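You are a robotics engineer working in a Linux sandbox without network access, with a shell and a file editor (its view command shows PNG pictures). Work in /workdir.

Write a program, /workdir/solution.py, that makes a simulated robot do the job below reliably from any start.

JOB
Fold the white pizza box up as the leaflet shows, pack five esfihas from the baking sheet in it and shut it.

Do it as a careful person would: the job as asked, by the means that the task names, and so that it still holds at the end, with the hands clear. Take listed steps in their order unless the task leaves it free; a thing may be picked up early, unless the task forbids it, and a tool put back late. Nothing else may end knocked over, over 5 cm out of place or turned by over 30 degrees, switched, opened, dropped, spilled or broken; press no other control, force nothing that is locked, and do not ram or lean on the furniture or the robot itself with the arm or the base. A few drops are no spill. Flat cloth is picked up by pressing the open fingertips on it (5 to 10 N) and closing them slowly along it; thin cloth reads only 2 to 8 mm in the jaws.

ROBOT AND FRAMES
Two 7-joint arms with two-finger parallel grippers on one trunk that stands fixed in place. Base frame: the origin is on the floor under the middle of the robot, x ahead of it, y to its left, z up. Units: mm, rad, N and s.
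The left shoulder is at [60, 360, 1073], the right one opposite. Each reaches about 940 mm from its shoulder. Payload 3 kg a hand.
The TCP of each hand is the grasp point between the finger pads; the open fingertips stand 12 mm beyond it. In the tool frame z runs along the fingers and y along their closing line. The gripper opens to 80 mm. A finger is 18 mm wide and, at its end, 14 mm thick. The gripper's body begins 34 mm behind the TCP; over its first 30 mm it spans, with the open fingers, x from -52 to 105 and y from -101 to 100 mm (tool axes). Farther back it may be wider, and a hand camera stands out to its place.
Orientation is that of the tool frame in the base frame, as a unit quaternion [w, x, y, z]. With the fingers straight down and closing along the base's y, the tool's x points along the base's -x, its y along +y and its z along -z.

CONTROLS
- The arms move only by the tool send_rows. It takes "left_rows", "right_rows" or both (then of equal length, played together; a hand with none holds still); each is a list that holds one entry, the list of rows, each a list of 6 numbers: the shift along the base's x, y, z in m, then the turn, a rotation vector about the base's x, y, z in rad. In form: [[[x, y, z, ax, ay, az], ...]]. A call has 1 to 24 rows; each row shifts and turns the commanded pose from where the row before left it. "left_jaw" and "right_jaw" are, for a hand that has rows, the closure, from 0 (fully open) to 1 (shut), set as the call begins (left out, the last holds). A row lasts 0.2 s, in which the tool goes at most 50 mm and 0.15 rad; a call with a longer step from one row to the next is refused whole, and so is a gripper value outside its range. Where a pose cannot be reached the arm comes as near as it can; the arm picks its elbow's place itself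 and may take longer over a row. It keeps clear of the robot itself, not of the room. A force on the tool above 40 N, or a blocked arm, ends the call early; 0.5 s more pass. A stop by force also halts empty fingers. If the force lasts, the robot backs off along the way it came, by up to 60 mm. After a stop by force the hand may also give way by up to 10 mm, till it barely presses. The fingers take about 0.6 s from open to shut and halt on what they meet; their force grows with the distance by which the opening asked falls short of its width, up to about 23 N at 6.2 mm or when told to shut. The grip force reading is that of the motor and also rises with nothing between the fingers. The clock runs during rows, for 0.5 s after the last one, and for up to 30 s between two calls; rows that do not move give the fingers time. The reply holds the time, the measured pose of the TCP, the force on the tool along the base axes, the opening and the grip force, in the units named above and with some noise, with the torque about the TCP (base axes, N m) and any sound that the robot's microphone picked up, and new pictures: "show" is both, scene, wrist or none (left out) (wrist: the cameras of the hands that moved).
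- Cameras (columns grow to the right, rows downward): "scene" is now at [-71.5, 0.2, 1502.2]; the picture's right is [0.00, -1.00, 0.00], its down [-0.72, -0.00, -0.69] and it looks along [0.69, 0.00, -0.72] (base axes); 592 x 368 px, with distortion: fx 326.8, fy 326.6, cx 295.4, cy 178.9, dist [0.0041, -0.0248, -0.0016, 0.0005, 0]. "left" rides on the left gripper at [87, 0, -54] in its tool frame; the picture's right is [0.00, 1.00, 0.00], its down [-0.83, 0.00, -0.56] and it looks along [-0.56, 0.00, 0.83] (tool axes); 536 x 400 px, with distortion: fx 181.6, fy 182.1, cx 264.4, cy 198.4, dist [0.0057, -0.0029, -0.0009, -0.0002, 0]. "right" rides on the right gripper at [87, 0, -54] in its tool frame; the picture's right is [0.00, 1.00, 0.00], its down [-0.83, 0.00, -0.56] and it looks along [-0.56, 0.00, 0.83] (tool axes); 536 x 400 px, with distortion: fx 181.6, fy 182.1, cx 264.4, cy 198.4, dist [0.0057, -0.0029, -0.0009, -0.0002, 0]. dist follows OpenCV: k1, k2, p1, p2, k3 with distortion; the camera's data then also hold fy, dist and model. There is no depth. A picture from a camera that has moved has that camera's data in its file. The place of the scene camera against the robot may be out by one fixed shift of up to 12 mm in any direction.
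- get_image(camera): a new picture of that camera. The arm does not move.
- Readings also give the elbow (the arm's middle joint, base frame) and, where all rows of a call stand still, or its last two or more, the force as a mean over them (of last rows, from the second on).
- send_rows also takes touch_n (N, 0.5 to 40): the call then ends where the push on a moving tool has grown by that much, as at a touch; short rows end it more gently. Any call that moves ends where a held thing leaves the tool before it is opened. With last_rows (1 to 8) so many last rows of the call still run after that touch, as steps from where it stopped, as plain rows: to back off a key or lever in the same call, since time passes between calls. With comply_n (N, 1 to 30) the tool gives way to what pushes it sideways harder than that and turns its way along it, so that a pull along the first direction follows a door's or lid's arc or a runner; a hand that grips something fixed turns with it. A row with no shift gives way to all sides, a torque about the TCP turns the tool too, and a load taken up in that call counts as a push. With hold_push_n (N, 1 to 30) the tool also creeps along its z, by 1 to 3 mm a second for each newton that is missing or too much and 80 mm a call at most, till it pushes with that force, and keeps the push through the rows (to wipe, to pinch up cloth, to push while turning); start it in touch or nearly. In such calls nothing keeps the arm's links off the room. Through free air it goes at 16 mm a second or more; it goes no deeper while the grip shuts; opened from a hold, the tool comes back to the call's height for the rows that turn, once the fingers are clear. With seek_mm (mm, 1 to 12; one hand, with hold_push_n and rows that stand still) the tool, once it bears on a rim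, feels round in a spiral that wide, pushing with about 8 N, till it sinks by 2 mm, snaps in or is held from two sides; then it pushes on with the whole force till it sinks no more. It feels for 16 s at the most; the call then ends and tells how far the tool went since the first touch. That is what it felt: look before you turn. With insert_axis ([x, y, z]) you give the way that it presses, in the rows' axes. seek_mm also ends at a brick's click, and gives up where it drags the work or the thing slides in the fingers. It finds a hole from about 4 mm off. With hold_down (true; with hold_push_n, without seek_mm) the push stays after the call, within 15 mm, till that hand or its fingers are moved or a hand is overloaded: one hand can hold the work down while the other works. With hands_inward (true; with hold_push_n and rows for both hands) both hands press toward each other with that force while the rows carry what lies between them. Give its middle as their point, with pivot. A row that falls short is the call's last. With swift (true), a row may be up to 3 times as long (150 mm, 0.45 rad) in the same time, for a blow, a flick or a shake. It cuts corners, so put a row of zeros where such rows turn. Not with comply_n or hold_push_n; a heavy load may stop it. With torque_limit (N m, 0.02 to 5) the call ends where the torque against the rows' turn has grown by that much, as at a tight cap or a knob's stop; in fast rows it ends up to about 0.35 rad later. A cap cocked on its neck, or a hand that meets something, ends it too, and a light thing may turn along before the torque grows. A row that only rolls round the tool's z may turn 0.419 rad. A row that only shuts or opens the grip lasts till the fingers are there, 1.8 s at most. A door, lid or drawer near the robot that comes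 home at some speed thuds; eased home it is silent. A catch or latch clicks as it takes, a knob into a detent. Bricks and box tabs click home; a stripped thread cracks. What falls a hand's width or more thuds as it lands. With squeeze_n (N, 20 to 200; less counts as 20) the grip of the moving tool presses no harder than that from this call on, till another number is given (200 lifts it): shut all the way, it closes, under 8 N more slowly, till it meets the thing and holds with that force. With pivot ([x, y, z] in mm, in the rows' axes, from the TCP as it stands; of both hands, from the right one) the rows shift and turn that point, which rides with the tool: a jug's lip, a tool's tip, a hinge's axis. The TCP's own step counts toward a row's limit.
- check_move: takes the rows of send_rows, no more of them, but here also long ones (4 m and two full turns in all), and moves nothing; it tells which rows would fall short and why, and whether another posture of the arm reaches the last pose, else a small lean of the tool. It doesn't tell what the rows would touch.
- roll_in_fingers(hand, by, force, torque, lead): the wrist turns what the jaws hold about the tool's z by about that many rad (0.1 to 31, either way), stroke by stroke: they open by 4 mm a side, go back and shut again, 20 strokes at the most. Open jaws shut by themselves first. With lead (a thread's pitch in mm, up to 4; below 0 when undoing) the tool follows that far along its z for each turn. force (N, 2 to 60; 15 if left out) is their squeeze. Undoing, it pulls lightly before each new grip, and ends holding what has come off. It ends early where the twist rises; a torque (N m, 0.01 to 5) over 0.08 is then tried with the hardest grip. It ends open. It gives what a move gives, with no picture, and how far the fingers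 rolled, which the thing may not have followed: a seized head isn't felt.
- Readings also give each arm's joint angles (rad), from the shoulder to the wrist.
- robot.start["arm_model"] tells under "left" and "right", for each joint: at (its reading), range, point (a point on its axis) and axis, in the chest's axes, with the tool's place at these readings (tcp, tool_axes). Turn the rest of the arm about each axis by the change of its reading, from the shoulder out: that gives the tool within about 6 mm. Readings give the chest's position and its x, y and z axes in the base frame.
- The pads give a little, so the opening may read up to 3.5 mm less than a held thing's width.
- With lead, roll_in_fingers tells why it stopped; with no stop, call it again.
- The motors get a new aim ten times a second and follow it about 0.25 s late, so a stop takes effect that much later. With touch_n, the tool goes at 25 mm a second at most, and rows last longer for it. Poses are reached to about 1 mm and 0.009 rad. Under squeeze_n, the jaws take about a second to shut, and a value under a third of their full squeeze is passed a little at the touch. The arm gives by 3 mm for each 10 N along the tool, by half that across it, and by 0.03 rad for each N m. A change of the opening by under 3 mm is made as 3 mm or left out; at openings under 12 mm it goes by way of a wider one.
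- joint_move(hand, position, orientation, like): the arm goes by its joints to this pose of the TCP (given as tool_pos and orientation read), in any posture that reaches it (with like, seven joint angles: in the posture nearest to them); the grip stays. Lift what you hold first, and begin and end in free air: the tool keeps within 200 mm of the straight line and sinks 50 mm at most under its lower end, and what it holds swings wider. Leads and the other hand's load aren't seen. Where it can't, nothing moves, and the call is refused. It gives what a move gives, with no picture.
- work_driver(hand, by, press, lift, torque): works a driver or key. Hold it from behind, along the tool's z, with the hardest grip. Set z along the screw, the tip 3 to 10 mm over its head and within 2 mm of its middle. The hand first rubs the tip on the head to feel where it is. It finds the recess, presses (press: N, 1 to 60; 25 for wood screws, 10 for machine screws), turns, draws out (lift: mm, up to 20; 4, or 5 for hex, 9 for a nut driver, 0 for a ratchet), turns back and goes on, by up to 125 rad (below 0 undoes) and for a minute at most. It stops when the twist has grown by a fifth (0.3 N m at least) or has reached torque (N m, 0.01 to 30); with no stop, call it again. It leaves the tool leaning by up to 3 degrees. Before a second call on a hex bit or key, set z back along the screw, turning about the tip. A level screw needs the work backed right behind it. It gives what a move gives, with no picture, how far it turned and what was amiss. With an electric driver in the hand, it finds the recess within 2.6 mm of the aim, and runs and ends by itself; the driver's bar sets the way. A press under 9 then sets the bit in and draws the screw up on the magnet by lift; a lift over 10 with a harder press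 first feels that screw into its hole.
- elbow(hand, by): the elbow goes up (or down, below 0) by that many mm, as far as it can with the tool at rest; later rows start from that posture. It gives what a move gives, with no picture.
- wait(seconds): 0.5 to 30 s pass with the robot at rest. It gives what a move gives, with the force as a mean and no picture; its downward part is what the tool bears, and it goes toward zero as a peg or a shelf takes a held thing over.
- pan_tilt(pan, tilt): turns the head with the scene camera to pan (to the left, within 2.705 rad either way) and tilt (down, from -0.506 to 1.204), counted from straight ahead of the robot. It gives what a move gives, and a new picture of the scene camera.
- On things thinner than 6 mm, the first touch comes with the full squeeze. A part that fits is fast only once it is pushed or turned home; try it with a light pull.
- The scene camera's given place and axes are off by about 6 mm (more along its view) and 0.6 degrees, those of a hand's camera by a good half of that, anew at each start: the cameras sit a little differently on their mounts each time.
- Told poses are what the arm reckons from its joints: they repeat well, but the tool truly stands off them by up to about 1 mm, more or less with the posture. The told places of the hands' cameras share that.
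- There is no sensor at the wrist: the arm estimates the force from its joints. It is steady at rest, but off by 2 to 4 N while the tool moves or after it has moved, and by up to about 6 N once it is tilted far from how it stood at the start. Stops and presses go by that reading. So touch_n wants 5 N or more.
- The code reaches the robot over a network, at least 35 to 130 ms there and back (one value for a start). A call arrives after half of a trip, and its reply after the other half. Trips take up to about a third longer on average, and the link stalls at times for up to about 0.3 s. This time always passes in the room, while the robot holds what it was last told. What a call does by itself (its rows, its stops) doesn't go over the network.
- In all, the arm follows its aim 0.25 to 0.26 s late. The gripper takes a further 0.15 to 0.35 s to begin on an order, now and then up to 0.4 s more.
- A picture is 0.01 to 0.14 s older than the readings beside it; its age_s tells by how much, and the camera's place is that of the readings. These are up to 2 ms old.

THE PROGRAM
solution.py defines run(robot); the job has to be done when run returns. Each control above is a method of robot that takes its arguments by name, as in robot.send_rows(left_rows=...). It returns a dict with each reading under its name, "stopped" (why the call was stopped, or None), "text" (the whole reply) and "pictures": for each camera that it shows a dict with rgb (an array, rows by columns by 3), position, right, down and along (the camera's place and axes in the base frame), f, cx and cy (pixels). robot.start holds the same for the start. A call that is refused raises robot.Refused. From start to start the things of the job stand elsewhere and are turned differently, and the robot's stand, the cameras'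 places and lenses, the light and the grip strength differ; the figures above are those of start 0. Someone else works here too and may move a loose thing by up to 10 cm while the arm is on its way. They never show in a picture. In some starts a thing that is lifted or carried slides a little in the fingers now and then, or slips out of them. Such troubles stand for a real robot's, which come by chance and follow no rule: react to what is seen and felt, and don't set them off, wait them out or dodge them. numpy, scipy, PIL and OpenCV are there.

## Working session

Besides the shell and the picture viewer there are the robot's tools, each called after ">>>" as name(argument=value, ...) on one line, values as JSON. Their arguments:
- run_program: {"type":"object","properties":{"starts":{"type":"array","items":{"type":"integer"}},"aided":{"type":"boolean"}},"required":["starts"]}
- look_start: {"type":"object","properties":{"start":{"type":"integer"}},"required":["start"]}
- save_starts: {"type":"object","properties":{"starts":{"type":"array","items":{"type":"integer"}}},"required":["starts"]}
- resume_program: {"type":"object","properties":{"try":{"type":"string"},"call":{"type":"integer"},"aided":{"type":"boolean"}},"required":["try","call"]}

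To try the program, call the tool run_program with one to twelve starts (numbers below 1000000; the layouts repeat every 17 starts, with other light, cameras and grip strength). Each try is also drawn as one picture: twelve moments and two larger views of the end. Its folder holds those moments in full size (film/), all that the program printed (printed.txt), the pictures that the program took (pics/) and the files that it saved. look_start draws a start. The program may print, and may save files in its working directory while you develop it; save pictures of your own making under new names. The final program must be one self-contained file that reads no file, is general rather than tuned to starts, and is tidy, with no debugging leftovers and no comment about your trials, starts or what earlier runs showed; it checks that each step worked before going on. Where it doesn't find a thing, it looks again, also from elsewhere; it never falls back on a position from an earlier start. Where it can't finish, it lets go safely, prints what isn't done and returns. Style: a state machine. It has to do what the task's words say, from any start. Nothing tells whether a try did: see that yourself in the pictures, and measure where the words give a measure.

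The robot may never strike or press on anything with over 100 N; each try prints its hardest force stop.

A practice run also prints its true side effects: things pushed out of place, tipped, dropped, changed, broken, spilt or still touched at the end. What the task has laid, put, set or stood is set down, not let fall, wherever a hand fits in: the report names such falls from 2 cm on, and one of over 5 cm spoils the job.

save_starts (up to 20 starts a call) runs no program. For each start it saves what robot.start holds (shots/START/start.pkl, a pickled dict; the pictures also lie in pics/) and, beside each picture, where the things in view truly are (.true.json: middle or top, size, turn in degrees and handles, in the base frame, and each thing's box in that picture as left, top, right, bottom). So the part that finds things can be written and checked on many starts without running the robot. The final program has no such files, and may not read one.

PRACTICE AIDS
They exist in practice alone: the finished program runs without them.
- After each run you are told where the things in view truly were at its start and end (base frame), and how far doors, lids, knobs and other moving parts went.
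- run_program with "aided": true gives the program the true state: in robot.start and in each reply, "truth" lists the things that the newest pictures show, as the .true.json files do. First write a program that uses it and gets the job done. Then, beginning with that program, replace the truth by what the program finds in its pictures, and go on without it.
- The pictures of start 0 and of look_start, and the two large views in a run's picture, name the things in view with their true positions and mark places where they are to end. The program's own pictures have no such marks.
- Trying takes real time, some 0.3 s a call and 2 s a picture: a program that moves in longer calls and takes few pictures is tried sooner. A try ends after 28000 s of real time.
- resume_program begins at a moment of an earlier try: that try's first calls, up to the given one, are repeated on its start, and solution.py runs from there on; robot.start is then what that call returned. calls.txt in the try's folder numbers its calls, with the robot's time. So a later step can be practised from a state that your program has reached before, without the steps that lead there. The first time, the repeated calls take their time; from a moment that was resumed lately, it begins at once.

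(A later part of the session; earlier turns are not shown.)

>>> run_program(starts=[103,120,137,104,109,105,106,117,112], aided=true)

```text
start 103: the program ran to its end; ended at 103 s after 59 calls; force stops 0; side effects: none; picture: runs/079_start103/film.png
truly, at the start (base frame, mm): white pizza box middle [642.0, 258.0, 745.0], turned -32.0 degrees; esfiha middle [672.0, -180.0, 753.0], turned 145.0 degrees; white pizza box inside top [643.0, 259.0, 747.0], turned -32.0 degrees; esfiha middle [556.0, -63.0, 753.0], turned -135.0 degrees; esfiha middle [614.0, -122.0, 753.0], turned 5.0 degrees; esfiha middle [524.0, -150.0, 753.0], turned -65.0 degrees; esfiha middle [584.0, -211.0, 753.0], turned 75.0 degrees; baking sheet middle [584.0, -151.0, 745.0], turned -135.0 degrees; white pizza box front wall middle [578.0, 153.0, 745.0], turned to -0.0 degrees (shut 90.0, open 0.0); white pizza box wall top middle [566.0, 133.0, 745.0], turned to -0.0 degrees (shut 90.0, open 0.0); white pizza box inner wall middle [553.0, 113.0, 745.0], turned to -0.0 degrees (shut 90.0, open 0.0); white pizza box left front ear middle [478.0, 213.0, 742.0], turned to 0.2 degrees (shut 90.0, open 0.0); white pizza box left side middle [543.0, 319.0, 742.0], turned to 0.1 degrees (shut 90.0, open 0.0); white pizza box right front ear middle [677.0, 91.0, 748.0], turned to -0.0 degrees (shut 90.0, open 0.0); white pizza box right side middle [742.0, 196.0, 748.0], turned to -0.0 degrees (shut 90.0, open 0.0); white pizza box back wall middle [706.0, 362.0, 745.0], turned to 0.0 degrees (shut 90.0, open 0.0)
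truly, at the end (base frame, mm): white pizza box middle [642.0, 252.0, 744.0], turned -32.0 degrees; esfiha middle [672.0, -180.0, 753.0], turned 145.0 degrees; white pizza box inside top [643.0, 254.0, 746.0], turned -32.0 degrees; esfiha middle [556.0, -63.0, 753.0], turned -135.0 degrees; esfiha middle [614.0, -122.0, 753.0], turned 5.0 degrees; esfiha middle [524.0, -150.0, 753.0], turned -65.0 degrees; esfiha middle [584.0, -211.0, 753.0], turned 75.0 degrees; white pizza box inner wall middle [552.0, 109.0, 745.0], turned to 0.5 degrees (shut 90.0, open 0.0); white pizza box wall top middle [564.0, 129.0, 745.0], turned to -0.2 degrees (shut 90.0, open 0.0); white pizza box front wall middle [577.0, 149.0, 744.0], turned to 0.4 degrees (shut 90.0, open 0.0); white pizza box right front ear middle [675.0, 85.0, 748.0], turned to 1.3 degrees (shut 90.0, open 0.0); checked towel middle [858.0, 296.0, 761.0], its own corners [[827.0, 378.0, 743.0], [923.0, 393.0, 741.0], [895.0, 376.0, 742.0], [822.0, 189.0, 761.0]], 21% lying open; white pizza box right back ear middle [805.0, 294.0, 747.0], turned to -0.7 degrees (shut 90.0, open 0.0); white pizza box right lid wing middle [861.0, 400.0, 756.0], turned to -1.3 degrees (shut 90.0, open 0.0); white pizza box back wall middle [707.0, 356.0, 744.0], turned to 0.0 degrees (shut 90.0, open 0.0); white pizza box lid middle [768.0, 455.0, 754.0], turned to 5.6 degrees (shut 90.0, open 0.0)
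truly, parts that move: white pizza box front wall turns from 90 (shut) to 0 (open) degrees: -0 at the start, -0.2 to 3.7 on the way, 0.4 at the end; white pizza box wall top turns from 90 (shut) to 0 (open) degrees: -0 at the start, -0.6 to 9.2 on the way, -0.2 at the end; white pizza box inner wall turns from 90 (shut) to 0 (open) degrees: -0 at the start, -0 to 8.8 on the way, 0.5 at the end; white pizza box left front ear turns from 90 (shut) to 0 (open) degrees: 0.2 at the start, 0.2 to 1.4 on the way, 1.4 at the end; white pizza box left side turns from 90 (shut) to 0 (open) degrees: 0.1 at the start, 0.1 to 0.1 on the way, 0.1 at the end; white pizza box right front ear turns from 90 (shut) to 0 (open) degrees: -0 at the start, -0 to 5.2 on the way, 1.3 at the end; white pizza box right side turns from 90 (shut) to 0 (open) degrees: -0 at the start, -0 to -0 on the way, -0 at the end; white pizza box back wall turns from 90 (shut) to 0 (open) degrees: 0 at the start, -3.3 to 7.9 on the way, 0 at the end

 A (100, 30, 25): 17 > 17
 A (190, 60, 25): 12 19 > 19
 A (230, 150, 25): 6 10 7 8 9 6 > 7
 A (10, 100, 40): 9 17 > 16
 A (90, 160, 130): 2 6 5 8 10 > 9

start 120: the program ran to its end; ended at 72 s after 39 calls; force stops 1, the hardest at 40 N; side effects: check towel was pushed out of place; esfiha box roll is still touched; esfiha box inner is still touched; check towel is still touched; picture: runs/079_start120/film.png
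truly, at the start (base frame, mm): white pizza box middle [642.0, 258.0, 746.0], turned -32.0 degrees; esfiha middle [672.0, -180.0, 753.0], turned 145.0 degrees; white pizza box inside top [643.0, 259.0, 747.0], turned -32.0 degrees; esfiha middle [556.0, -63.0, 753.0], turned -135.0 degrees; esfiha middle [614.0, -122.0, 753.0], turned 5.0 degrees; esfiha middle [524.0, -150.0, 753.0], turned -65.0 degrees; esfiha middle [584.0, -211.0, 753.0], turned 75.0 degrees; white pizza box front wall middle [578.0, 154.0, 745.0], turned to -0.0 degrees (shut 90.0, open 0.0); white pizza box wall top middle [566.0, 133.0, 745.0], turned to -0.0 degrees (shut 90.0, open 0.0); white pizza box inner wall middle [553.0, 113.0, 745.0], turned to -0.0 degrees (shut 90.0, open 0.0); white pizza box right front ear middle [677.0, 91.0, 749.0], turned to -0.0 degrees (shut 90.0, open 0.0); white pizza box right side middle [742.0, 196.0, 749.0], turned to -0.0 degrees (shut 90.0, open 0.0); white pizza box left front ear middle [478.0, 213.0, 742.0], turned to 0.2 degrees (shut 90.0, open 0.0); white pizza box left side middle [543.0, 319.0, 742.0], turned to 0.1 degrees (shut 90.0, open 0.0); white pizza box back wall middle [706.0, 362.0, 746.0], turned to 0.0 degrees (shut 90.0, open 0.0); white pizza box right back ear middle [805.0, 300.0, 749.0], turned to -0.0 degrees (shut 90.0, open 0.0)
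truly, at the end (base frame, mm): white pizza box middle [582.0, 282.0, 750.0], turned -28.0 degrees; esfiha middle [672.0, -180.0, 753.0], turned 145.0 degrees; white pizza box inside top [582.0, 284.0, 752.0], turned -28.0 degrees; esfiha middle [556.0, -63.0, 753.0], turned -135.0 degrees; esfiha middle [614.0, -122.0, 753.0], turned 5.0 degrees; esfiha middle [524.0, -150.0, 753.0], turned -65.0 degrees; esfiha middle [584.0, -211.0, 753.0], turned 75.0 degrees; white pizza box right front ear middle [627.0, 118.0, 743.0], turned to 1.4 degrees (shut 90.0, open 0.0); white pizza box right back ear middle [742.0, 334.0, 759.0], turned to -0.0 degrees (shut 90.0, open 0.0); checked towel middle [803.0, 348.0, 769.0], its own corners [[760.0, 421.0, 773.0], [829.0, 460.0, 785.0], [799.0, 407.0, 755.0], [786.0, 218.0, 741.0]], 21% lying open; white pizza box right lid wing middle [790.0, 443.0, 781.0], turned to 0.8 degrees (shut 90.0, open 0.0); white pizza box wall top middle [513.0, 153.0, 742.0], turned to 1.3 degrees (shut 90.0, open 0.0); white pizza box inner wall middle [502.0, 133.0, 742.0], turned to 1.0 degrees (shut 90.0, open 0.0); white pizza box front wall middle [524.0, 174.0, 743.0], turned to 1.7 degrees (shut 90.0, open 0.0); white pizza box back wall middle [639.0, 390.0, 759.0], turned to 1.2 degrees (shut 90.0, open 0.0); white pizza box lid middle [693.0, 491.0, 780.0], turned to 6.4 degrees (shut 90.0, open 0.0)
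truly, parts that move: white pizza box front wall turns from 90 (shut) to 0 (open) degrees: -0 at the start, -0 to 5 on the way, 1.7 at the end; white pizza box wall top turns from 90 (shut) to 0 (open) degrees: -0 at the start, -0.5 to 8.8 on the way, 1.3 at the end; white pizza box inner wall turns from 90 (shut) to 0 (open) degrees: -0 at the start, -0 to 10.6 on the way, 1 at the end; white pizza box right front ear turns from 90 (shut) to 0 (open) degrees: -0 at the start, -0 to 5 on the way, 1.4 at the end; white pizza box right side turns from 90 (shut) to 0 (open) degrees: -0 at the start, -0 to -0 on the way, -0 at the end; white pizza box left front ear turns from 90 (shut) to 0 (open) degrees: 0.2 at the start, 0.2 to 0.6 on the way, 0.6 at the end; white pizza box left side turns from 90 (shut) to 0 (open) degrees: 0.1 at the start, 0.1 to 0.1 on the way, 0.1 at the end; white pizza box back wall turns from 90 (shut) to 0 (open) degrees: 0 at the start, -4.7 to 10.2 on the way, 1.2 at the end

 B (90, 160, 150): 2 4 2 6 12 15 > 15
 B (-30, 160, 60): 7 6 8 7 8 10 12 > 12stopped in row 6 (right hand): the force on the tool passed its limit at 40 N (the readings are from after the stop); the commanded pose is now the measured one

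start 137: the program ran to its end; ended at 39 s after 19 calls; force stops 0; side effects: esfiha box inner is still touched; check towel is still touched; picture: runs/079_start137/film.png
truly, at the start (base frame, mm): white pizza box middle [642.0, 258.0, 745.0], turned -32.0 degrees; esfiha middle [672.0, -180.0, 753.0], turned 145.0 degrees; white pizza box inside top [643.0, 259.0, 746.0], turned -32.0 degrees; esfiha middle [556.0, -63.0, 753.0], turned -135.0 degrees; esfiha middle [614.0, -122.0, 753.0], turned 5.0 degrees; esfiha middle [524.0, -150.0, 753.0], turned -65.0 degrees; esfiha middle [584.0, -211.0, 753.0], turned 75.0 degrees; baking sheet middle [584.0, -151.0, 745.0], turned -135.0 degrees; white pizza box left front ear middle [478.0, 213.0, 742.0], turned to 0.2 degrees (shut 90.0, open 0.0); white pizza box front wall middle [578.0, 153.0, 744.0], turned to -0.0 degrees (shut 90.0, open 0.0); white pizza box left side middle [543.0, 319.0, 742.0], turned to 0.1 degrees (shut 90.0, open 0.0); white pizza box wall top middle [566.0, 133.0, 744.0], turned to -0.0 degrees (shut 90.0, open 0.0); white pizza box inner wall middle [553.0, 113.0, 744.0], turned to -0.0 degrees (shut 90.0, open 0.0); white pizza box right front ear middle [677.0, 91.0, 747.0], turned to -0.0 degrees (shut 90.0, open 0.0); white pizza box right side middle [742.0, 196.0, 747.0], turned to -0.0 degrees (shut 90.0, open 0.0); white pizza box left back ear middle [607.0, 422.0, 743.0], turned to -0.0 degrees (shut 90.0, open 0.0)
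truly, at the end (base frame, mm): white pizza box middle [646.0, 259.0, 742.0], turned -32.0 degrees; esfiha middle [672.0, -180.0, 753.0], turned 145.0 degrees; white pizza box inside top [647.0, 260.0, 743.0], turned -32.0 degrees; esfiha middle [556.0, -63.0, 753.0], turned -135.0 degrees; esfiha middle [614.0, -122.0, 753.0], turned 5.0 degrees; esfiha middle [524.0, -150.0, 753.0], turned -65.0 degrees; esfiha middle [584.0, -211.0, 753.0], turned 75.0 degrees; white pizza box inner wall middle [555.0, 115.0, 741.0], turned to 0.5 degrees (shut 90.0, open 0.0); white pizza box wall top middle [568.0, 135.0, 741.0], turned to -0.4 degrees (shut 90.0, open 0.0); white pizza box right back ear middle [809.0, 299.0, 742.0], turned to -0.2 degrees (shut 90.0, open 0.0); white pizza box front wall middle [581.0, 155.0, 741.0], turned to 0.2 degrees (shut 90.0, open 0.0); checked towel middle [874.0, 299.0, 758.0], its own corners [[837.0, 390.0, 745.0], [905.0, 404.0, 747.0], [952.0, 364.0, 742.0], [808.0, 211.0, 765.0]], 21% lying open; white pizza box right front ear middle [679.0, 92.0, 742.0], turned to 0.6 degrees (shut 90.0, open 0.0); white pizza box back wall middle [711.0, 362.0, 743.0], turned to 1.7 degrees (shut 90.0, open 0.0); white pizza box right lid wing middle [866.0, 406.0, 750.0], turned to 0.2 degrees (shut 90.0, open 0.0); white pizza box lid middle [773.0, 461.0, 750.0], turned to 1.7 degrees (shut 90.0, open 0.0)
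truly, parts that move: white pizza box left front ear turns from 90 (shut) to 0 (open) degrees: 0.2 at the start, 0.2 to 0.5 on the way, 0.5 at the end; white pizza box front wall turns from 90 (shut) to 0 (open) degrees: -0 at the start, -0 to 0.4 on the way, 0.2 at the end; white pizza box left side turns from 90 (shut) to 0 (open) degrees: 0.1 at the start, 0.1 to 0.1 on the way, 0.1 at the end; white pizza box wall top turns from 90 (shut) to 0 (open) degrees: -0 at the start, -0.4 to 0.4 on the way, -0.4 at the end; white pizza box inner wall turns from 90 (shut) to 0 (open) degrees: -0 at the start, -0 to 0.6 on the way, 0.5 at the end; white pizza box right front ear turns from 90 (shut) to 0 (open) degrees: -0 at the start, -0 to 0.6 on the way, 0.6 at the end; white pizza box right side turns from 90 (shut) to 0 (open) degrees: -0 at the start, -0 to -0 on the way, -0 at the end; white pizza box left back ear turns from 90 (shut) to 0 (open) degrees: -0 at the start, -0 to -0 on the way, -0 at the end
the left hand fell short of its aim

start 104: the program ran to its end; ended at 700 s after 340 calls; force stops 0; side effects: none; picture: runs/079_start104/film.png
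truly, at the start (base frame, mm): white pizza box middle [666.0, 277.0, 741.0], turned -21.0 degrees; esfiha middle [669.0, -135.0, 753.0], turned -162.0 degrees; white pizza box inside top [666.0, 278.0, 743.0], turned -21.0 degrees; esfiha middle [601.0, -187.0, 753.0], turned -22.0 degrees; esfiha middle [751.0, -178.0, 753.0], turned 128.0 degrees; esfiha middle [621.0, -278.0, 753.0], turned 48.0 degrees; esfiha middle [686.0, -228.0, 753.0], turned -92.0 degrees; white pizza box front wall middle [623.0, 162.0, 741.0], turned to -0.0 degrees (shut 90.0, open 0.0); white pizza box left side middle [556.0, 318.0, 741.0], turned to 0.0 degrees (shut 90.0, open 0.0); white pizza box wall top middle [614.0, 140.0, 741.0], turned to 0.0 degrees (shut 90.0, open 0.0); white pizza box right side middle [776.0, 235.0, 741.0], turned to 0.0 degrees (shut 90.0, open 0.0); baking sheet middle [661.0, -194.0, 745.0], turned 128.0 degrees; white pizza box inner wall middle [606.0, 118.0, 741.0], turned to 0.0 degrees (shut 90.0, open 0.0); white pizza box left front ear middle [513.0, 202.0, 741.0], turned to 0.0 degrees (shut 90.0, open 0.0); white pizza box back wall middle [709.0, 391.0, 741.0], turned to 0.0 degrees (shut 90.0, open 0.0); white pizza box right front ear middle [732.0, 120.0, 741.0], turned to 0.0 degrees (shut 90.0, open 0.0)
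truly, at the end (base frame, mm): white pizza box inside top [567.0, 143.0, 743.0], turned 0.0 degrees; white pizza box wall top middle [567.0, 43.0, 783.0], turned to 80.1 degrees (shut 90.0, open 0.0); white pizza box left front ear middle [496.0, 43.0, 762.0], turned to 89.5 degrees (shut 90.0, open 0.0); white pizza box front wall middle [567.0, 39.0, 762.0], turned to 89.4 degrees (shut 90.0, open 0.0); white pizza box inner wall middle [567.0, 46.0, 764.0], turned to 98.8 degrees (shut 90.0, open 0.0); white pizza box lid flap middle [567.0, 50.0, 760.0], turned to 88.7 degrees (shut 90.0, open 0.0); white pizza box back wall middle [566.0, 243.0, 762.0], turned to 90.3 degrees (shut 90.0, open 0.0); white pizza box lid middle [567.0, 146.0, 779.0], turned to 91.6 degrees (shut 90.0, open 0.0); white pizza box left side middle [470.0, 141.0, 762.0], turned to 89.2 degrees (shut 90.0, open 0.0); white pizza box left lid wing middle [475.0, 143.0, 763.0], turned to 91.9 degrees (shut 90.0, open 0.0); white pizza box right side middle [663.0, 141.0, 762.0], turned to 89.1 degrees (shut 90.0, open 0.0); baking sheet middle [661.0, -194.0, 745.0], turned 128.0 degrees; checked towel middle [924.0, 299.0, 759.0], its own corners [[879.0, 392.0, 742.0], [946.0, 406.0, 741.0], [1000.0, 364.0, 742.0], [864.0, 211.0, 766.0]], 21% lying open; leaflet middle [969.0, -32.0, 873.0], turned -98.0 degrees
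truly, parts that move: white pizza box front wall turns from 90 (shut) to 0 (open) degrees: -0 at the start, -0 to 91.6 on the way, 89.4 at the end; white pizza box left side turns from 90 (shut) to 0 (open) degrees: 0 at the start, 0 to 138.6 on the way, 89.2 at the end; white pizza box wall top turns from 90 (shut) to 0 (open) degrees: 0 at the start, 0 to 98 on the way, 80.1 at the end; white pizza box right side turns from 90 (shut) to 0 (open) degrees: 0 at the start, 0 to 113 on the way, 89.1 at the end; white pizza box inner wall turns from 90 (shut) to 0 (open) degrees: 0 at the start, 0 to 108.3 on the way, 98.8 at the end; white pizza box left front ear turns from 90 (shut) to 0 (open) degrees: 0 at the start, -4.6 to 167.4 on the way, 89.5 at the end; white pizza box back wall turns from 90 (shut) to 0 (open) degrees: 0 at the start, -2.9 to 90.6 on the way, 90.3 at the end; white pizza box right front ear turns from 90 (shut) to 0 (open) degrees: 0 at the start, 0 to 169.1 on the way, 89.5 at the end

start 109: the program ran to its end; ended at 662 s after 328 calls; force stops 0; side effects: none; picture: runs/079_start109/film.png
truly, at the start (base frame, mm): white pizza box middle [628.0, 279.0, 741.0], turned 29.0 degrees; esfiha middle [751.0, -60.0, 753.0], turned -156.0 degrees; white pizza box inside top [627.0, 280.0, 743.0], turned 29.0 degrees; esfiha middle [742.0, -145.0, 753.0], turned 64.0 degrees; esfiha middle [663.0, -93.0, 753.0], turned 134.0 degrees; esfiha middle [654.0, -175.0, 753.0], turned -6.0 degrees; esfiha middle [672.0, -12.0, 753.0], turned -86.0 degrees; baking sheet middle [705.0, -98.0, 745.0], turned -6.0 degrees; white pizza box left side middle [525.0, 223.0, 741.0], turned to 0.0 degrees (shut 90.0, open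 0.0); white pizza box front wall middle [686.0, 172.0, 741.0], turned to -0.0 degrees (shut 90.0, open 0.0); white pizza box wall top middle [698.0, 151.0, 741.0], turned to 0.0 degrees (shut 90.0, open 0.0); white pizza box left front ear middle [585.0, 114.0, 741.0], turned to 0.0 degrees (shut 90.0, open 0.0); white pizza box back wall middle [569.0, 386.0, 741.0], turned to -0.0 degrees (shut 90.0, open 0.0); white pizza box right side middle [730.0, 335.0, 741.0], turned to 0.0 degrees (shut 90.0, open 0.0); white pizza box inner wall middle [709.0, 130.0, 741.0], turned to 0.0 degrees (shut 90.0, open 0.0); white pizza box left back ear middle [467.0, 329.0, 741.0], turned to 0.0 degrees (shut 90.0, open 0.0)
truly, at the end (base frame, mm): white pizza box middle [566.0, 161.0, 741.0], turned 0.0 degrees; white pizza box inside top [566.0, 163.0, 743.0], turned 0.0 degrees; white pizza box wall top middle [565.0, 63.0, 783.0], turned to 80.9 degrees (shut 90.0, open 0.0); white pizza box left front ear middle [494.0, 63.0, 762.0], turned to 89.5 degrees (shut 90.0, open 0.0); white pizza box front wall middle [565.0, 59.0, 762.0], turned to 89.4 degrees (shut 90.0, open 0.0); white pizza box inner wall middle [565.0, 66.0, 763.0], turned to 98.0 degrees (shut 90.0, open 0.0); white pizza box lid flap middle [565.0, 70.0, 760.0], turned to 88.8 degrees (shut 90.0, open 0.0); white pizza box back wall middle [566.0, 263.0, 762.0], turned to 90.4 degrees (shut 90.0, open 0.0); white pizza box lid middle [566.0, 166.0, 779.0], turned to 91.6 degrees (shut 90.0, open 0.0); white pizza box left side middle [469.0, 162.0, 762.0], turned to 89.2 degrees (shut 90.0, open 0.0); white pizza box left lid wing middle [474.0, 164.0, 763.0], turned to 91.7 degrees (shut 90.0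, open 0.0); white pizza box right side middle [662.0, 160.0, 762.0], turned to 89.1 degrees (shut 90.0, open 0.0); baking sheet middle [705.0, -98.0, 745.0], turned -6.0 degrees; checked towel middle [924.0, 350.0, 759.0], its own corners [[879.0, 442.0, 742.0], [947.0, 456.0, 741.0], [1000.0, 414.0, 742.0], [863.0, 262.0, 766.0]], 21% lying open
truly, parts that move: white pizza box left side turns from 90 (shut) to 0 (open) degrees: 0 at the start, 0 to 139.2 on the way, 89.2 at the end; white pizza box front wall turns from 90 (shut) to 0 (open) degrees: -0 at the start, -0 to 91.6 on the way, 89.4 at the end; white pizza box wall top turns from 90 (shut) to 0 (open) degrees: 0 at the start, 0 to 98.2 on the way, 80.9 at the end; white pizza box left front ear turns from 90 (shut) to 0 (open) degrees: 0 at the start, -5.5 to 165.2 on the way, 89.5 at the end; white pizza box back wall turns from 90 (shut) to 0 (open) degrees: -0 at the start, -3.2 to 90.6 on the way, 90.4 at the end; white pizza box right side turns from 90 (shut) to 0 (open) degrees: 0 at the start, 0 to 115.6 on the way, 89.1 at the end; white pizza box inner wall turns from 90 (shut) to 0 (open) degrees: 0 at the start, 0 to 113.9 on the way, 98 at the end; white pizza box left back ear turns from 90 (shut) to 0 (open) degrees: 0 at the start, -5.6 to 166.1 on the way, 89.8 at the end

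start 105: the program ran to its end; ended at 781 s after 360 calls; force stops 0; side effects: none; picture: runs/079_start105/film.png
truly, at the start (base frame, mm): white pizza box middle [639.0, 300.0, 742.0], turned -15.0 degrees; esfiha middle [696.0, -39.0, 753.0], turned 107.0 degrees; white pizza box inside top [640.0, 301.0, 744.0], turned -15.0 degrees; esfiha middle [552.0, 5.0, 753.0], turned -43.0 degrees; esfiha middle [539.0, -87.0, 753.0], turned 27.0 degrees; esfiha middle [634.0, 30.0, 753.0], turned 177.0 degrees; esfiha middle [617.0, -63.0, 753.0], turned -113.0 degrees; white pizza box left side middle [526.0, 331.0, 742.0], turned to 0.0 degrees (shut 90.0, open 0.0); white pizza box left front ear middle [493.0, 211.0, 742.0], turned to 0.0 degrees (shut 90.0, open 0.0); white pizza box front wall middle [607.0, 182.0, 742.0], turned to -0.0 degrees (shut 90.0, open 0.0); white pizza box wall top middle [600.0, 159.0, 742.0], turned to -0.0 degrees (shut 90.0, open 0.0); white pizza box inner wall middle [594.0, 136.0, 742.0], turned to -0.0 degrees (shut 90.0, open 0.0); white pizza box left back ear middle [559.0, 448.0, 742.0], turned to -0.0 degrees (shut 90.0, open 0.0); baking sheet middle [605.0, -23.0, 745.0], turned 107.0 degrees; white pizza box back wall middle [672.0, 418.0, 742.0], turned to -0.0 degrees (shut 90.0, open 0.0); white pizza box right side middle [752.0, 269.0, 742.0], turned to -0.0 degrees (shut 90.0, open 0.0)
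truly, at the end (base frame, mm): white pizza box middle [517.0, 186.0, 741.0], turned 0.0 degrees; white pizza box inside top [517.0, 188.0, 743.0], turned 0.0 degrees; white pizza box wall top middle [516.0, 88.0, 783.0], turned to 81.5 degrees (shut 90.0, open 0.0); white pizza box left front ear middle [445.0, 88.0, 762.0], turned to 89.5 degrees (shut 90.0, open 0.0); white pizza box front wall middle [516.0, 84.0, 762.0], turned to 89.3 degrees (shut 90.0, open 0.0); white pizza box inner wall middle [516.0, 91.0, 763.0], turned to 97.4 degrees (shut 90.0, open 0.0); white pizza box lid flap middle [516.0, 95.0, 760.0], turned to 88.8 degrees (shut 90.0, open 0.0); white pizza box back wall middle [518.0, 288.0, 762.0], turned to 90.4 degrees (shut 90.0, open 0.0); baking sheet middle [605.0, -23.0, 745.0], turned 107.0 degrees; white pizza box lid middle [517.0, 191.0, 779.0], turned to 91.6 degrees (shut 90.0, open 0.0); white pizza box left side middle [420.0, 187.0, 762.0], turned to 89.2 degrees (shut 90.0, open 0.0); white pizza box left lid wing middle [425.0, 189.0, 763.0], turned to 90.0 degrees (shut 90.0, open 0.0); white pizza box right side middle [614.0, 185.0, 762.0], turned to 89.1 degrees (shut 90.0, open 0.0); checked towel middle [874.0, 399.0, 759.0], its own corners [[826.0, 491.0, 743.0], [895.0, 506.0, 741.0], [950.0, 464.0, 742.0], [813.0, 312.0, 765.0]], 21% lying open; leaflet middle [902.0, 15.0, 873.0], turned -93.0 degrees
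truly, parts that move: white pizza box left side turns from 90 (shut) to 0 (open) degrees: 0 at the start, 0 to 138.9 on the way, 89.2 at the end; white pizza box left front ear turns from 90 (shut) to 0 (open) degrees: 0 at the start, -5.6 to 167.7 on the way, 89.5 at the end; white pizza box front wall turns from 90 (shut) to 0 (open) degrees: -0 at the start, -0.1 to 91.6 on the way, 89.3 at the end; white pizza box wall top turns from 90 (shut) to 0 (open) degrees: -0 at the start, -0 to 98.1 on the way, 81.5 at the end; white pizza box inner wall turns from 90 (shut) to 0 (open) degrees: -0 at the start, -0 to 113.6 on the way, 97.4 at the end; white pizza box left back ear turns from 90 (shut) to 0 (open) degrees: -0 at the start, -5.7 to 168.7 on the way, 89.7 at the end; white pizza box back wall turns from 90 (shut) to 0 (open) degrees: -0 at the start, -2.9 to 90.6 on the way, 90.4 at the end; white pizza box right side turns from 90 (shut) to 0 (open) degrees: -0 at the start, -0 to 115.5 on the way, 89.1 at the end

start 106: the program ran to its end; ended at 728 s after 347 calls; force stops 0; side effects: none; picture: runs/079_start106/film.png
truly, at the start (base frame, mm): white pizza box middle [574.0, 327.0, 742.0], turned -32.0 degrees; esfiha middle [511.0, -76.0, 753.0], turned -82.0 degrees; white pizza box inside top [575.0, 328.0, 743.0], turned -32.0 degrees; esfiha middle [592.0, -65.0, 753.0], turned 58.0 degrees; esfiha middle [561.0, -154.0, 753.0], turned -12.0 degrees; esfiha middle [646.0, -143.0, 753.0], turned 128.0 degrees; esfiha middle [674.0, -55.0, 753.0], turned -162.0 degrees; baking sheet middle [598.0, -107.0, 745.0], turned -82.0 degrees; white pizza box left side middle [475.0, 390.0, 742.0], turned to 0.0 degrees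 (shut 90.0, open 0.0); white pizza box left front ear middle [409.0, 285.0, 742.0], turned to -0.0 degrees (shut 90.0, open 0.0); white pizza box front wall middle [508.0, 224.0, 742.0], turned to -0.0 degrees (shut 90.0, open 0.0); white pizza box wall top middle [496.0, 203.0, 742.0], turned to -0.0 degrees (shut 90.0, open 0.0); white pizza box inner wall middle [483.0, 184.0, 742.0], turned to -0.0 degrees (shut 90.0, open 0.0); white pizza box left back ear middle [540.0, 492.0, 742.0], turned to 0.0 degrees (shut 90.0, open 0.0); white pizza box back wall middle [639.0, 430.0, 742.0], turned to -0.0 degrees (shut 90.0, open 0.0); white pizza box right side middle [673.0, 264.0, 742.0], turned to -0.0 degrees (shut 90.0, open 0.0)
truly, at the end (base frame, mm): white pizza box middle [516.0, 149.0, 741.0], turned 0.0 degrees; esfiha middle [559.0, 196.0, 752.0], turned -86.0 degrees; white pizza box inside top [516.0, 151.0, 743.0], turned 0.0 degrees; esfiha middle [472.0, 196.0, 752.0], turned 44.0 degrees; esfiha middle [515.0, 154.0, 752.0], turned 48.0 degrees; esfiha middle [646.0, -143.0, 753.0], turned 128.0 degrees; esfiha middle [561.0, -154.0, 753.0], turned -12.0 degrees; baking sheet middle [598.0, -107.0, 745.0], turned -82.0 degrees; white pizza box lid flap middle [514.0, 435.0, 900.0], turned to 56.0 degrees (shut 90.0, open 0.0); white pizza box right lid wing middle [606.0, 354.0, 837.0], turned to 91.5 degrees (shut 90.0, open 0.0); white pizza box lid middle [514.0, 361.0, 823.0], turned to 8.3 degrees (shut 90.0, open 0.0); white pizza box left lid wing middle [423.0, 353.0, 837.0], turned to 91.9 degrees (shut 90.0, open 0.0); white pizza box front wall middle [517.0, 48.0, 762.0], turned to 89.3 degrees (shut 90.0, open 0.0); white pizza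 box wall top middle [517.0, 51.0, 783.0], turned to 81.3 degrees (shut 90.0, open 0.0); white pizza box inner wall middle [517.0, 55.0, 763.0], turned to 97.6 degrees (shut 90.0, open 0.0); white pizza box back wall middle [515.0, 269.0, 752.0], turned to 30.6 degrees (shut 90.0, open 0.0)
truly, parts that move: white pizza box left side turns from 90 (shut) to 0 (open) degrees: 0 at the start, 0 to 141.7 on the way, 88.5 at the end; white pizza box left front ear turns from 90 (shut) to 0 (open) degrees: -0 at the start, -10.9 to 167.8 on the way, 89.5 at the end; white pizza box front wall turns from 90 (shut) to 0 (open) degrees: -0 at the start, -0.1 to 90.8 on the way, 89.3 at the end; white pizza box wall top turns from 90 (shut) to 0 (open) degrees: -0 at the start, -0 to 98.4 on the way, 81.3 at the end; white pizza box inner wall turns from 90 (shut) to 0 (open) degrees: -0 at the start, -0 to 111.4 on the way, 97.6 at the end; white pizza box left back ear turns from 90 (shut) to 0 (open) degrees: 0 at the start, -11.1 to 169.5 on the way, 86.3 at the end; white pizza box back wall turns from 90 (shut) to 0 (open) degrees: -0 at the start, -2.8 to 90.6 on the way, 30.6 at the end; white pizza box right side turns from 90 (shut) to 0 (open) degrees: -0 at the start, -0 to 114.3 on the way, 88.5 at the end
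near_wing: the left hand fell short of its aim
pack: the esfiha has moved
pack: the esfiha has moved
SETBACK pack 347 the esfiha has moved

start 117: the program ran to its end; ended at 761 s after 357 calls; force stops 0; side effects: none; picture: runs/079_start117/film.png
truly, at the start (base frame, mm): white pizza box middle [657.0, 292.0, 741.0], turned 8.0 degrees; esfiha middle [478.0, -97.0, 753.0], turned -15.0 degrees; white pizza box inside top [657.0, 294.0, 743.0], turned 8.0 degrees; esfiha middle [549.0, -38.0, 753.0], turned -85.0 degrees; esfiha middle [627.0, -74.0, 753.0], turned 135.0 degrees; esfiha middle [552.0, -132.0, 753.0], turned -155.0 degrees; esfiha middle [626.0, -167.0, 753.0], turned 65.0 degrees; baking sheet middle [570.0, -94.0, 745.0], turned 65.0 degrees; white pizza box left side middle [541.0, 277.0, 741.0], turned to 0.0 degrees (shut 90.0, open 0.0); white pizza box left front ear middle [558.0, 154.0, 741.0], turned to 0.0 degrees (shut 90.0, open 0.0); white pizza box front wall middle [673.0, 171.0, 741.0], turned to -0.0 degrees (shut 90.0, open 0.0); white pizza box wall top middle [677.0, 147.0, 741.0], turned to 0.0 degrees (shut 90.0, open 0.0); white pizza box inner wall middle [680.0, 124.0, 741.0], turned to 0.0 degrees (shut 90.0, open 0.0); white pizza box left back ear middle [525.0, 397.0, 741.0], turned to 0.0 degrees (shut 90.0, open 0.0); white pizza box back wall middle [641.0, 413.0, 741.0], turned to 0.0 degrees (shut 90.0, open 0.0); white pizza box right side middle [773.0, 308.0, 741.0], turned to 0.0 degrees (shut 90.0, open 0.0)
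truly, at the end (base frame, mm): white pizza box middle [515.0, 154.0, 741.0], turned 0.0 degrees; white pizza box inside top [515.0, 156.0, 743.0], turned 0.0 degrees; white pizza box wall top middle [516.0, 56.0, 783.0], turned to 81.7 degrees (shut 90.0, open 0.0); white pizza box left front ear middle [444.0, 56.0, 762.0], turned to 89.5 degrees (shut 90.0, open 0.0); white pizza box front wall middle [516.0, 53.0, 762.0], turned to 89.3 degrees (shut 90.0, open 0.0); white pizza box inner wall middle [516.0, 60.0, 763.0], turned to 97.2 degrees (shut 90.0, open 0.0); white pizza box lid flap middle [516.0, 63.0, 760.0], turned to 88.8 degrees (shut 90.0, open 0.0); white pizza box back wall middle [515.0, 256.0, 762.0], turned to 90.4 degrees (shut 90.0, open 0.0); baking sheet middle [570.0, -94.0, 745.0], turned 65.0 degrees; white pizza box lid middle [515.0, 159.0, 779.0], turned to 91.6 degrees (shut 90.0, open 0.0); white pizza box left side middle [419.0, 154.0, 762.0], turned to 89.2 degrees (shut 90.0, open 0.0); white pizza box left lid wing middle [424.0, 157.0, 763.0], turned to 91.7 degrees (shut 90.0, open 0.0); white pizza box right side middle [612.0, 154.0, 762.0], turned to 89.1 degrees (shut 90.0, open 0.0); leaflet middle [869.0, -94.0, 873.0], turned -94.0 degrees; checked towel middle [874.0, 349.0, 759.0], its own corners [[829.0, 442.0, 742.0], [897.0, 456.0, 741.0], [950.0, 414.0, 742.0], [811.0, 260.0, 765.0]], 22% lying open
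truly, parts that move: white pizza box left side turns from 90 (shut) to 0 (open) degrees: 0 at the start, 0 to 139.9 on the way, 89.2 at the end; white pizza box left front ear turns from 90 (shut) to 0 (open) degrees: 0 at the start, -6.4 to 168.8 on the way, 89.5 at the end; white pizza box front wall turns from 90 (shut) to 0 (open) degrees: -0 at the start, -0 to 91.6 on the way, 89.3 at the end; white pizza box wall top turns from 90 (shut) to 0 (open) degrees: 0 at the start, 0 to 98.2 on the way, 81.7 at the end; white pizza box inner wall turns from 90 (shut) to 0 (open) degrees: 0 at the start, 0 to 110.8 on the way, 97.2 at the end; white pizza box left back ear turns from 90 (shut) to 0 (open) degrees: 0 at the start, -6.5 to 169.9 on the way, 89.8 at the end; white pizza box back wall turns from 90 (shut) to 0 (open) degrees: 0 at the start, -2.9 to 90.6 on the way, 90.4 at the end; white pizza box right side turns from 90 (shut) to 0 (open) degrees: 0 at the start, 0 to 114.3 on the way, 89.1 at the end

start 112: the program ran to its end; ended at 679 s after 329 calls; force stops 0; side effects: none; picture: runs/079_start112/film.png
truly, at the start (base frame, mm): white pizza box middle [656.0, 206.0, 741.0], turned -1.0 degrees; esfiha middle [623.0, -127.0, 753.0], turned -96.0 degrees; white pizza box inside top [656.0, 208.0, 743.0], turned -1.0 degrees; esfiha middle [644.0, -211.0, 753.0], turned 44.0 degrees; esfiha middle [694.0, -69.0, 753.0], turned -166.0 degrees; esfiha middle [715.0, -148.0, 753.0], turned -26.0 degrees; esfiha middle [735.0, -227.0, 753.0], turned 114.0 degrees; white pizza box left side middle [539.0, 208.0, 741.0], turned to 0.0 degrees (shut 90.0, open 0.0); white pizza box back wall middle [658.0, 329.0,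 741.0], turned to 0.0 degrees (shut 90.0, open 0.0); white pizza box left back ear middle [541.0, 329.0, 741.0], turned to 0.0 degrees (shut 90.0, open 0.0); white pizza box front wall middle [655.0, 84.0, 741.0], turned to -0.0 degrees (shut 90.0, open 0.0); white pizza box right side middle [773.0, 205.0, 741.0], turned to 0.0 degrees (shut 90.0, open 0.0); white pizza box left front ear middle [538.0, 84.0, 741.0], turned to 0.0 degrees (shut 90.0, open 0.0); white pizza box wall top middle [655.0, 60.0, 741.0], turned to 0.0 degrees (shut 90.0, open 0.0); white pizza box right back ear middle [774.0, 327.0, 741.0], turned to 0.0 degrees (shut 90.0, open 0.0); white pizza box inner wall middle [654.0, 37.0, 741.0], turned to 0.0 degrees (shut 90.0, open 0.0)
truly, at the end (base frame, mm): white pizza box middle [565.0, 145.0, 741.0], turned -1.0 degrees; white pizza box inside top [566.0, 146.0, 743.0], turned -1.0 degrees; white pizza box wall top middle [564.0, 46.0, 783.0], turned to 79.8 degrees (shut 90.0, open 0.0); white pizza box left front ear middle [493.0, 47.0, 762.0], turned to 89.5 degrees (shut 90.0, open 0.0); white pizza box front wall middle [564.0, 43.0, 762.0], turned to 89.4 degrees (shut 90.0, open 0.0); white pizza box inner wall middle [564.0, 50.0, 764.0], turned to 99.0 degrees (shut 90.0, open 0.0); white pizza box lid flap middle [565.0, 53.0, 760.0], turned to 89.1 degrees (shut 90.0, open 0.0); white pizza box back wall middle [567.0, 246.0, 762.0], turned to 90.4 degrees (shut 90.0, open 0.0); white pizza box lid middle [566.0, 149.0, 780.0], turned to 91.3 degrees (shut 90.0, open 0.0); white pizza box left lid wing middle [474.0, 148.0, 764.0], turned to 91.3 degrees (shut 90.0, open 0.0); white pizza box left side middle [469.0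, 146.0, 762.0], turned to 89.1 degrees (shut 90.0, open 0.0); white pizza box right side middle [662.0, 144.0, 762.0], turned to 89.1 degrees (shut 90.0, open 0.0); baking sheet middle [674.0, -158.0, 745.0], turned -166.0 degrees; checked towel middle [924.0, 250.0, 759.0], its own corners [[880.0, 342.0, 742.0], [946.0, 356.0, 741.0], [1000.0, 314.0, 742.0], [866.0, 162.0, 766.0]], 21% lying open; leaflet middle [924.0, -79.0, 873.0], turned -91.0 degrees
truly, parts that move: white pizza box left side turns from 90 (shut) to 0 (open) degrees: 0 at the start, 0 to 142.1 on the way, 89.1 at the end; white pizza box back wall turns from 90 (shut) to 0 (open) degrees: 0 at the start, -3 to 90.6 on the way, 90.4 at the end; white pizza box left back ear turns from 90 (shut) to 0 (open) degrees: 0 at the start, -11.2 to 169 on the way, 89.8 at the end; white pizza box front wall turns from 90 (shut) to 0 (open) degrees: -0 at the start, -0 to 91.6 on the way, 89.4 at the end; white pizza box right side turns from 90 (shut) to 0 (open) degrees: 0 at the start, 0 to 105.2 on the way, 89.1 at the end; white pizza box left front ear turns from 90 (shut) to 0 (open) degrees: 0 at the start, -11 to 168.6 on the way, 89.5 at the end; white pizza box wall top turns from 90 (shut) to 0 (open) degrees: 0 at the start, 0 to 98 on the way, 79.8 at the end; white pizza box right back ear turns from 90 (shut) to 0 (open) degrees: 0 at the start, 0 to 165.5 on the way, 89.8 at the end
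```

```bash
cd /workdir; for s in 104 109 105 106 117 112; do echo "== $s"; grep -E "^(CRUTCH|LOOKFAIL|SETBACK)|UNWIND" -B1 runs/079_start$s/log.txt | cut -c1-200; done; grep -E "centre|PICK" runs/079_start106/log.txt | tail -32 | cut -c1-150
```

```text
== 104
LOOK 7 err [-4.9 -6.6  0.3  0.5] agr 0.55 n2 3s 
CRUTCH pose
--
LOOK 22 err [ 1.4  6.2 -1.2 -0.6] agr 0.63 n2 4s 
CRUTCH pose
--
LOOK 239 err [ 1.1  3.5 -0.2 -0.2] agr 0.54 n1 3s BW 23/91? LID 20/9 
CRUTCH lid
== 109
LOOK 328 err [-1.6  6.2 -0.  -0.5] agr 0.65 n2 11s LID 87/92? FWg 92/91? NW 76/92? 
CRUTCH pose
== 105
LOOK 7 err [-2.5 -8.5 -0.7 -0.2] agr 0.50 n2 4s 
CRUTCH pose
== 106
LOOK 27 err [-5.4 -3.3 -0.7 -0.5] agr 0.48 n3 5s 
CRUTCH pose
--
  177 twist_wing:1606 L[-124  196  165] F[0 3 1] g40.5/0 J[ 2.8 -0.1 -2.9  2.6  0.5 -0.1 -2.9] |   
SETBACK near_wing the left hand fell short of its aim JL [ 2.8 -0.1 -2.9  2.6  0.5 -0.1 -2.9] JR [ 1.1  0.8 -0.2  1.7  0.2  0.6  1.3]
--
  183 regroup:1193 L[-147  178  240] F[-3  1 -1] g48.5/0 J[ 2.5  0.2 -2.6  2.7  0.6  0.2 -2.9] |   
  184 UNWIND left [ 0.1  0.1 -0.4  2.1  0.2  1.2 -0.4] 
--
  203 hover:1017 L[-104  169  299] F[-2  0 -1] g39.8/0 J[ 1.5 -1.  -1.3  2.3 -1.3  1.3 -1.4] |   
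  204 UNWIND left [ 0.3  0.5 -0.3  1.5 -0.   1.4 -0.5] 
--
   centre [-2.7 -3.4  0. ]
SETBACK pack the esfiha has moved JL [ 0.  -0.1 -0.2  2.3  0.2  0.9 -1.3] JR [ 0.6  0.5 -0.1  2.3  0.1  0.4 -0.4]
--
   centre [ 0.2 -4.7  0. ]
SETBACK pack the esfiha has moved JL [ 0.  -0.1 -0.2  2.3  0.2  0.9 -1.3] JR [ 0.2  0.7  0.1  1.9 -0.2  0.6 -1.3]
--
   centre [ 1.7 -4.8  0. ]
SETBACK pack the esfiha has moved JL [ 0.  -0.1 -0.2  2.3  0.2  0.9 -1.3] JR [ 0.1  0.7  0.2  1.9 -0.3  0.6 -1.4]
== 117
== 112
   centre [ 0.1 -0.7  0. ]
   centre [0.2 0.3 0. ]
PICK [674.  -52.7 744. ] 150 rough err [-2.1 -1. ] err [-0.   0.3 -0. ] squeeze 4.1
   centre [0.9 0.9 0. ]
   centre [ 0.8 -0.3  0. ]
   centre [-1.8 -2.9  0. ]
PICK [591.7 -66.3 744. ] 240 rough err [-2.1  0. ] err [-1.3 -0.3 -0. ] squeeze 3.8
   centre [1.5 2.3 0. ]
   centre [0.6 0.8 0. ]
   centre [-0.1  0.5  0. ]
   centre [-2.7 -3.4  0. ]
   centre [1.4 2.1 0. ]
   centre [0.8 3.2 0. ]
   centre [ 1.4 -0.7  0. ]
   centre [0.9 0.1 0. ]
PICK [511.3 -74.7 744. ] 140 rough err [-2.1 -3. ] err [-0.7  0.3 -0. ] squeeze 5.2
   centre [-1.  -0.8  0. ]
   centre [2.9 1.3 0. ]
   centre [1.4 4.9 0. ]
   centre [-0.3 -1.5  0. ]
   centre [ 0.2 -4.7  0. ]
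   centre [ 2.3 -0.8  0. ]
   centre [-0.7 -0.2  0. ]
   centre [1.3 5.2 0. ]
   centre [ 1.8 -1.2  0. ]
   centre [ 1.7 -4.8  0. ]
```

```bash
cd /workdir; for s in 104 109 105 106 117 112; do echo "== $s"; grep -B2 -E "pick_esfiha:[0-9]+ R.*g(48|49|47|46)" runs/079_start$s/log.txt | grep centre | tr '\n' ' '; done; sed -n '/STATE near_wing/,/STATE flap/p' runs/079_start106/log.txt | cut -c1-200 | head -24
```

```text
== 104
   centre [-0.4 -0.   0. ] == 109
   centre [-2.3 -1.5  0. ]    centre [-2.  -2.3  0. ] == 105
   centre [-0.3  0.2  0. ] == 106
== 117
== 112
STATE near_wing at call 164 t=345 table 740.0 edge [407.9   0.3] sheet [ 592.4 -105.    97.5] clock 26:53
  165 ease:1107 R[ -59 -101   16] F[2 1 0] g9.2/28 | box 559 199 743 y30 t0  
  166 slide_to:1163 R[-103   -3   16] F[1 0 2] g9.2/28 | NBE=86 box 572 202 742 y-32 t0  
  167 press:1098 R[-58 -98  14] F[0 1 4] g9.2/28 | BW=31  
  168 press:1099 R[-58 -97  14] F[-2 -5 19] g9.2/28 |   
  169 hover:1017 L[ 20 191 260] F[1 2 1] g79.8/0 | box 574 202 741 y-33 t0  
LOOK 170 err [-0.8  2.1  0.3  0.6] agr 0.50 n1 3s BW 30/31? LID 9/8 
  171 twist_wing:1597 L[-115  173  223] F[0 1 1] g75.7/0 |   
  172 twist_wing:1598 L[-150  214  135] F[-3  3  0] g75.7/0 J[ 1.5 -0.8 -2.1  2.6 -0.6 -0.3 -2.9] |   
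  173 twist_wing:1599 L[-103  218   97] F[-2  4  1] g75.7/0 J[ 1.8 -0.9 -2.2  2.5 -0.5 -0.4 -3. ] |   
  174 close_on:1089 L[-104  218   97] F[-2  6  2] g2.5/28 J[ 1.8 -0.9 -2.2  2.5 -0.5 -0.4 -3. ] | LID=7 NW=33  
  175 twist_wing:1603 L[-98 216 101] F[-4  1  2] g2.5/28 J[ 2.8 -0.4 -2.9  2.5  0.5 -0.2 -3. ] | LID=9 NW=66 box 575 204 741 y-33 t0  
  176 twist_wing:1605 L[-97 215 101] F[-1  1 -1] g40.5/0 J[ 2.8 -0.4 -2.9  2.5  0.6 -0.2 -3. ] | NW=31  
  177 twist_wing:1606 L[-124  196  165] F[0 3 1] g40.5/0 J[ 2.8 -0.1 -2.9  2.6  0.5 -0.1 -2.9] |   
SETBACK near_wing the left hand fell short of its aim JL [ 2.8 -0.1 -2.9  2.6  0.5 -0.1 -2.9] JR [ 1.1  0.8 -0.2  1.7  0.2  0.6  1.3]
  178 let_go:1115 L[-124  195  165] F[0 3 1] g48.5/0 J[ 2.8 -0.1 -2.9  2.6  0.5 -0.1 -2.9] |   
  179 let_go:1116 L[-148  177  222] F[-3  2 -2] g48.5/0 J[ 2.6  0.1 -2.7  2.7  0.6  0.1 -2.9] |   
  180 ease:1107 R[ -54 -100   14] F[-1  3  6] g9.2/28 | box 574 202 741 y-33 t0  
  181 let_go:1115 R[ -54 -100   14] F[-1  1  2] g40.2/0 |   
  182 let_go:1116 R[ -54 -101   76] F[1 1 2] g40.2/0 |   
STATE regroup at call 182 t=383 table 740.0 edge [407.9   0.3] sheet [ 592.4 -105.    97.5] clock 28:06
  183 regroup:1193 L[-147  178  240] F[-3  1 -1] g48.5/0 J[ 2.5  0.2 -2.6  2.7  0.6  0.2 -2.9] |   
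  184 UNWIND left [ 0.1  0.1 -0.4  2.1  0.2  1.2 -0.4] 
  185 regroup:1193 L[-157  209  278] F[0 2 0] g80.0/0 R[  73 -148  218] F[0 0 1] g80.0/0 |   
```

```bash
cd /workdir; ls runs/079_start103/pics runs/079_start120/pics | grep png | tr '\n' ' '; cut -c1-150 runs/079_start103/log.txt; cut -c1-150 runs/079_start137/log.txt
```

```text
000_left.png 000_right.png 000_scene.png 002_scene.png 003_left.png 004_right.png 005_scene.png 017_left.png 025_left.png 026_scene.png 032_left.png 033_scene.png 044_left.png 045_scene.png 051_left.png 052_scene.png 062_left.png 063_scene.png 068_left.png 070_scene.png 000_left.png 000_right.png 000_scene.png 002_scene.png 003_left.png 004_right.png 005_scene.png 017_left.png 031_left.png 032_scene.png 045_left.png 046_scene.png   1 view_table:1029 L[-103  100  308] F[0 0 2] g80.0/0 R[-103 -320  308] F[-1 -1 -1] g80.0/0 | box 642 258 745 y-32 t2 baking sheet 584 -151 745 y-135
  6  R[  41 -165   50] F[ 1 -1  0] g80.0/0 |   
  7  R[  39 -165   14] F[0 0 2] g80.0/0 |   
  8  R[  41 -165    4] F[-1  0  1] g80.0/0 |   
  9  R[  41 -164    4] F[-2 -3  8] g80.0/0 |   
  10  R[  41 -164    4] F[-2 -6 14] g80.0/0 |   
  11  R[  41 -164    3] F[-4 -8 21] g80.0/0 |   
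  12  R[  41 -164    3] F[ -5 -11  27] g80.0/0 |   
  13  L[ 99 158  89] F[2 0 2] g60.0/0 |   
  14  L[108 165  80] F[1 0 3] g60.0/0 |   
  16  L[109 165  13] F[ 1 -1  5] g59.9/0 | FBE=-4 box 643 258 743 y-32 t1  
  17  L[108 167  15] F[0 5 5] g9.3/25 | FBE=-0 FWg=-3 LID=4 box 645 258 742 y-32 t0  
  18  L[108 166  24] F[0 4 1] g8.2/22 | BW=6  
  19  L[106 155  31] F[ 1 19  7] g6.8/18 | BW=3 LID=31  
  20  L[106 155  31] F[ 1 19  8] g6.8/18 |   
  23  L[108 163  26] F[-1  2  2] g7.2/20 | LID=19  
  24  L[119 158  28] F[-3 13  5] g7.0/19 | LID=25 box 651 255 742 y-34 t0  
  25  L[131 147  32] F[-1 19 10] g6.8/18 | LID=34 box 655 250 742 y-36 t0  
  26  L[131 147  32] F[ 0 18  9] g6.8/19 | BW=4 LID=32  
  29  L[111 163  26] F[ 4 -4  2] g7.8/21 | BW=-0 LID=14 box 649 255 743 y-34 t1  
  30  L[125 165  24] F[-1 -1  3] g6.7/18 | LID=10 box 654 254 744 y-35 t1  
  31  L[144 164  24] F[-5  1  3] g6.1/16 | BW=-2 box 662 251 744 y-38 t1  
  32  L[165 160  23] F[-3 -1  3] g5.3/29 | FWg=-5 box 670 247 744 y-41 t1  
  33  L[185 156  22] F[-4 -2  3] g5.1/29 | LID=6 box 680 242 745 y-44 t1  
  34  L[201 155  23] F[-5 -2  0] g4.8/28 | LID=2 box 686 238 747 y-46 t2  
  35  L[202 154  22] F[-2 -2  1] g4.8/29 |   
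  36  L[202 154  22] F[-3 -2  1] g4.8/29 |   
  39  L[110 166  27] F[6 0 0] g4.6/28 | FWg=-2 LID=5 box 649 255 746 y-34 t2  
  40  L[ 91 158  29] F[7 8 1] g4.8/29 | BW=6 LID=17 box 639 257 742 y-31 t0  
  41  L[ 74 152  34] F[ 8 16  3] g4.8/29 | BW=8 LID=25 box 629 257 741 y-28 t0  
  42  L[ 74 152  34] F[ 7 16  3] g4.8/29 |   
  45  L[104 167  24] F[-3  0  3] g4.6/29 | BW=1 LID=11 box 639 255 742 y-31 t0  
  46  L[104 164  45] F[-3  1  1] g4.6/29 | WT=2 box 639 254 751 y-31 t4  
  47  L[104 162  67] F[ 1  0 -1] g4.6/29 | FW=2 WT=4 IW=3 FFE=3 LID=9 box 639 253 762 y-31 t9  
  48  L[100 160  88] F[ 1 -1  0] g4.6/29 | WT=6 IW=5 BW=-1 LID=4 box 637 252 772 y-31 t13  
  49  L[ 97 158 108] F[ 3 -3 -1] g4.6/29 | WT=8 IW=7 FFE=4 FBE=-2 LID=1 box 635 251 783 y-30 t17  
  50  L[ 93 156 128] F[ 3 -6 -2] g4.8/29 | FW=4 WT=9 IW=9 BW=-2 LID=-3 box 632 250 792 y-30 t21  
  51  L[ 93 156 128] F[ 3 -6 -2] g4.8/29 |   
  54  L[109 166  25] F[-2  4  2] g4.6/29 | FW=1 WT=-1 IW=1 FFE=1 BW=2 FBE=-0 LID=10 box 642 254 743 y-32 t1  
  55  L[109 167  25] F[2 0 1] g70.1/0 | LID=6  
  56  L[ 94 153 124] F[ 1 -1  1] g70.1/0 |   
  58  R[  39 -166   69] F[ 1 -1 -1] g80.0/0 | BW=0 box 642 252 744 y-32 t1  
  1 view_table:1029 L[-103  101  309] F[1 0 3] g80.1/0 R[-102 -319  308] F[ 0 -1 -1] g80.1/0 | box 642 258 745 y-32 t1 baking sheet 584 -151 745 y-135
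  6  R[  40 -165   51] F[0 1 0] g80.1/0 |   
  7  R[  40 -165   14] F[-1 -2  1] g80.1/0 |   
  8  R[  40 -165    3] F[ 0 -1  2] g80.1/0 |   
  9  R[  40 -165    3] F[-1 -3  7] g79.8/0 |   
  10  R[  40 -164    3] F[ 0 -6 14] g79.8/0 |   
  11  R[  41 -163    3] F[-1 -7 20] g79.8/0 | box 645 259 744 y-32 t1  
  12  R[  41 -163    3] F[ -2 -10  26] g79.8/0 |   
  13  L[ 80 143  80] F[-2 -1  1] g0.0/20 |   
  14  L[ 89 150  70] F[0 0 0] g0.0/20 |   
  15  L[ 89 150  13] F[-1  0  2] g0.0/20 |   
  16  L[ 89 151  11] F[-2 -1 12] g0.0/19 | box 645 259 742 y-32 t0  
  17  L[ 90 151  10] F[-3 -2 17] g0.0/19 | LID=2  
  18  L[ 90 151  10] F[-4 -2 24] g0.0/20 | BW=2  
  19  L[ 90 151  10] F[-4 -3 27] g0.0/20 |   
```

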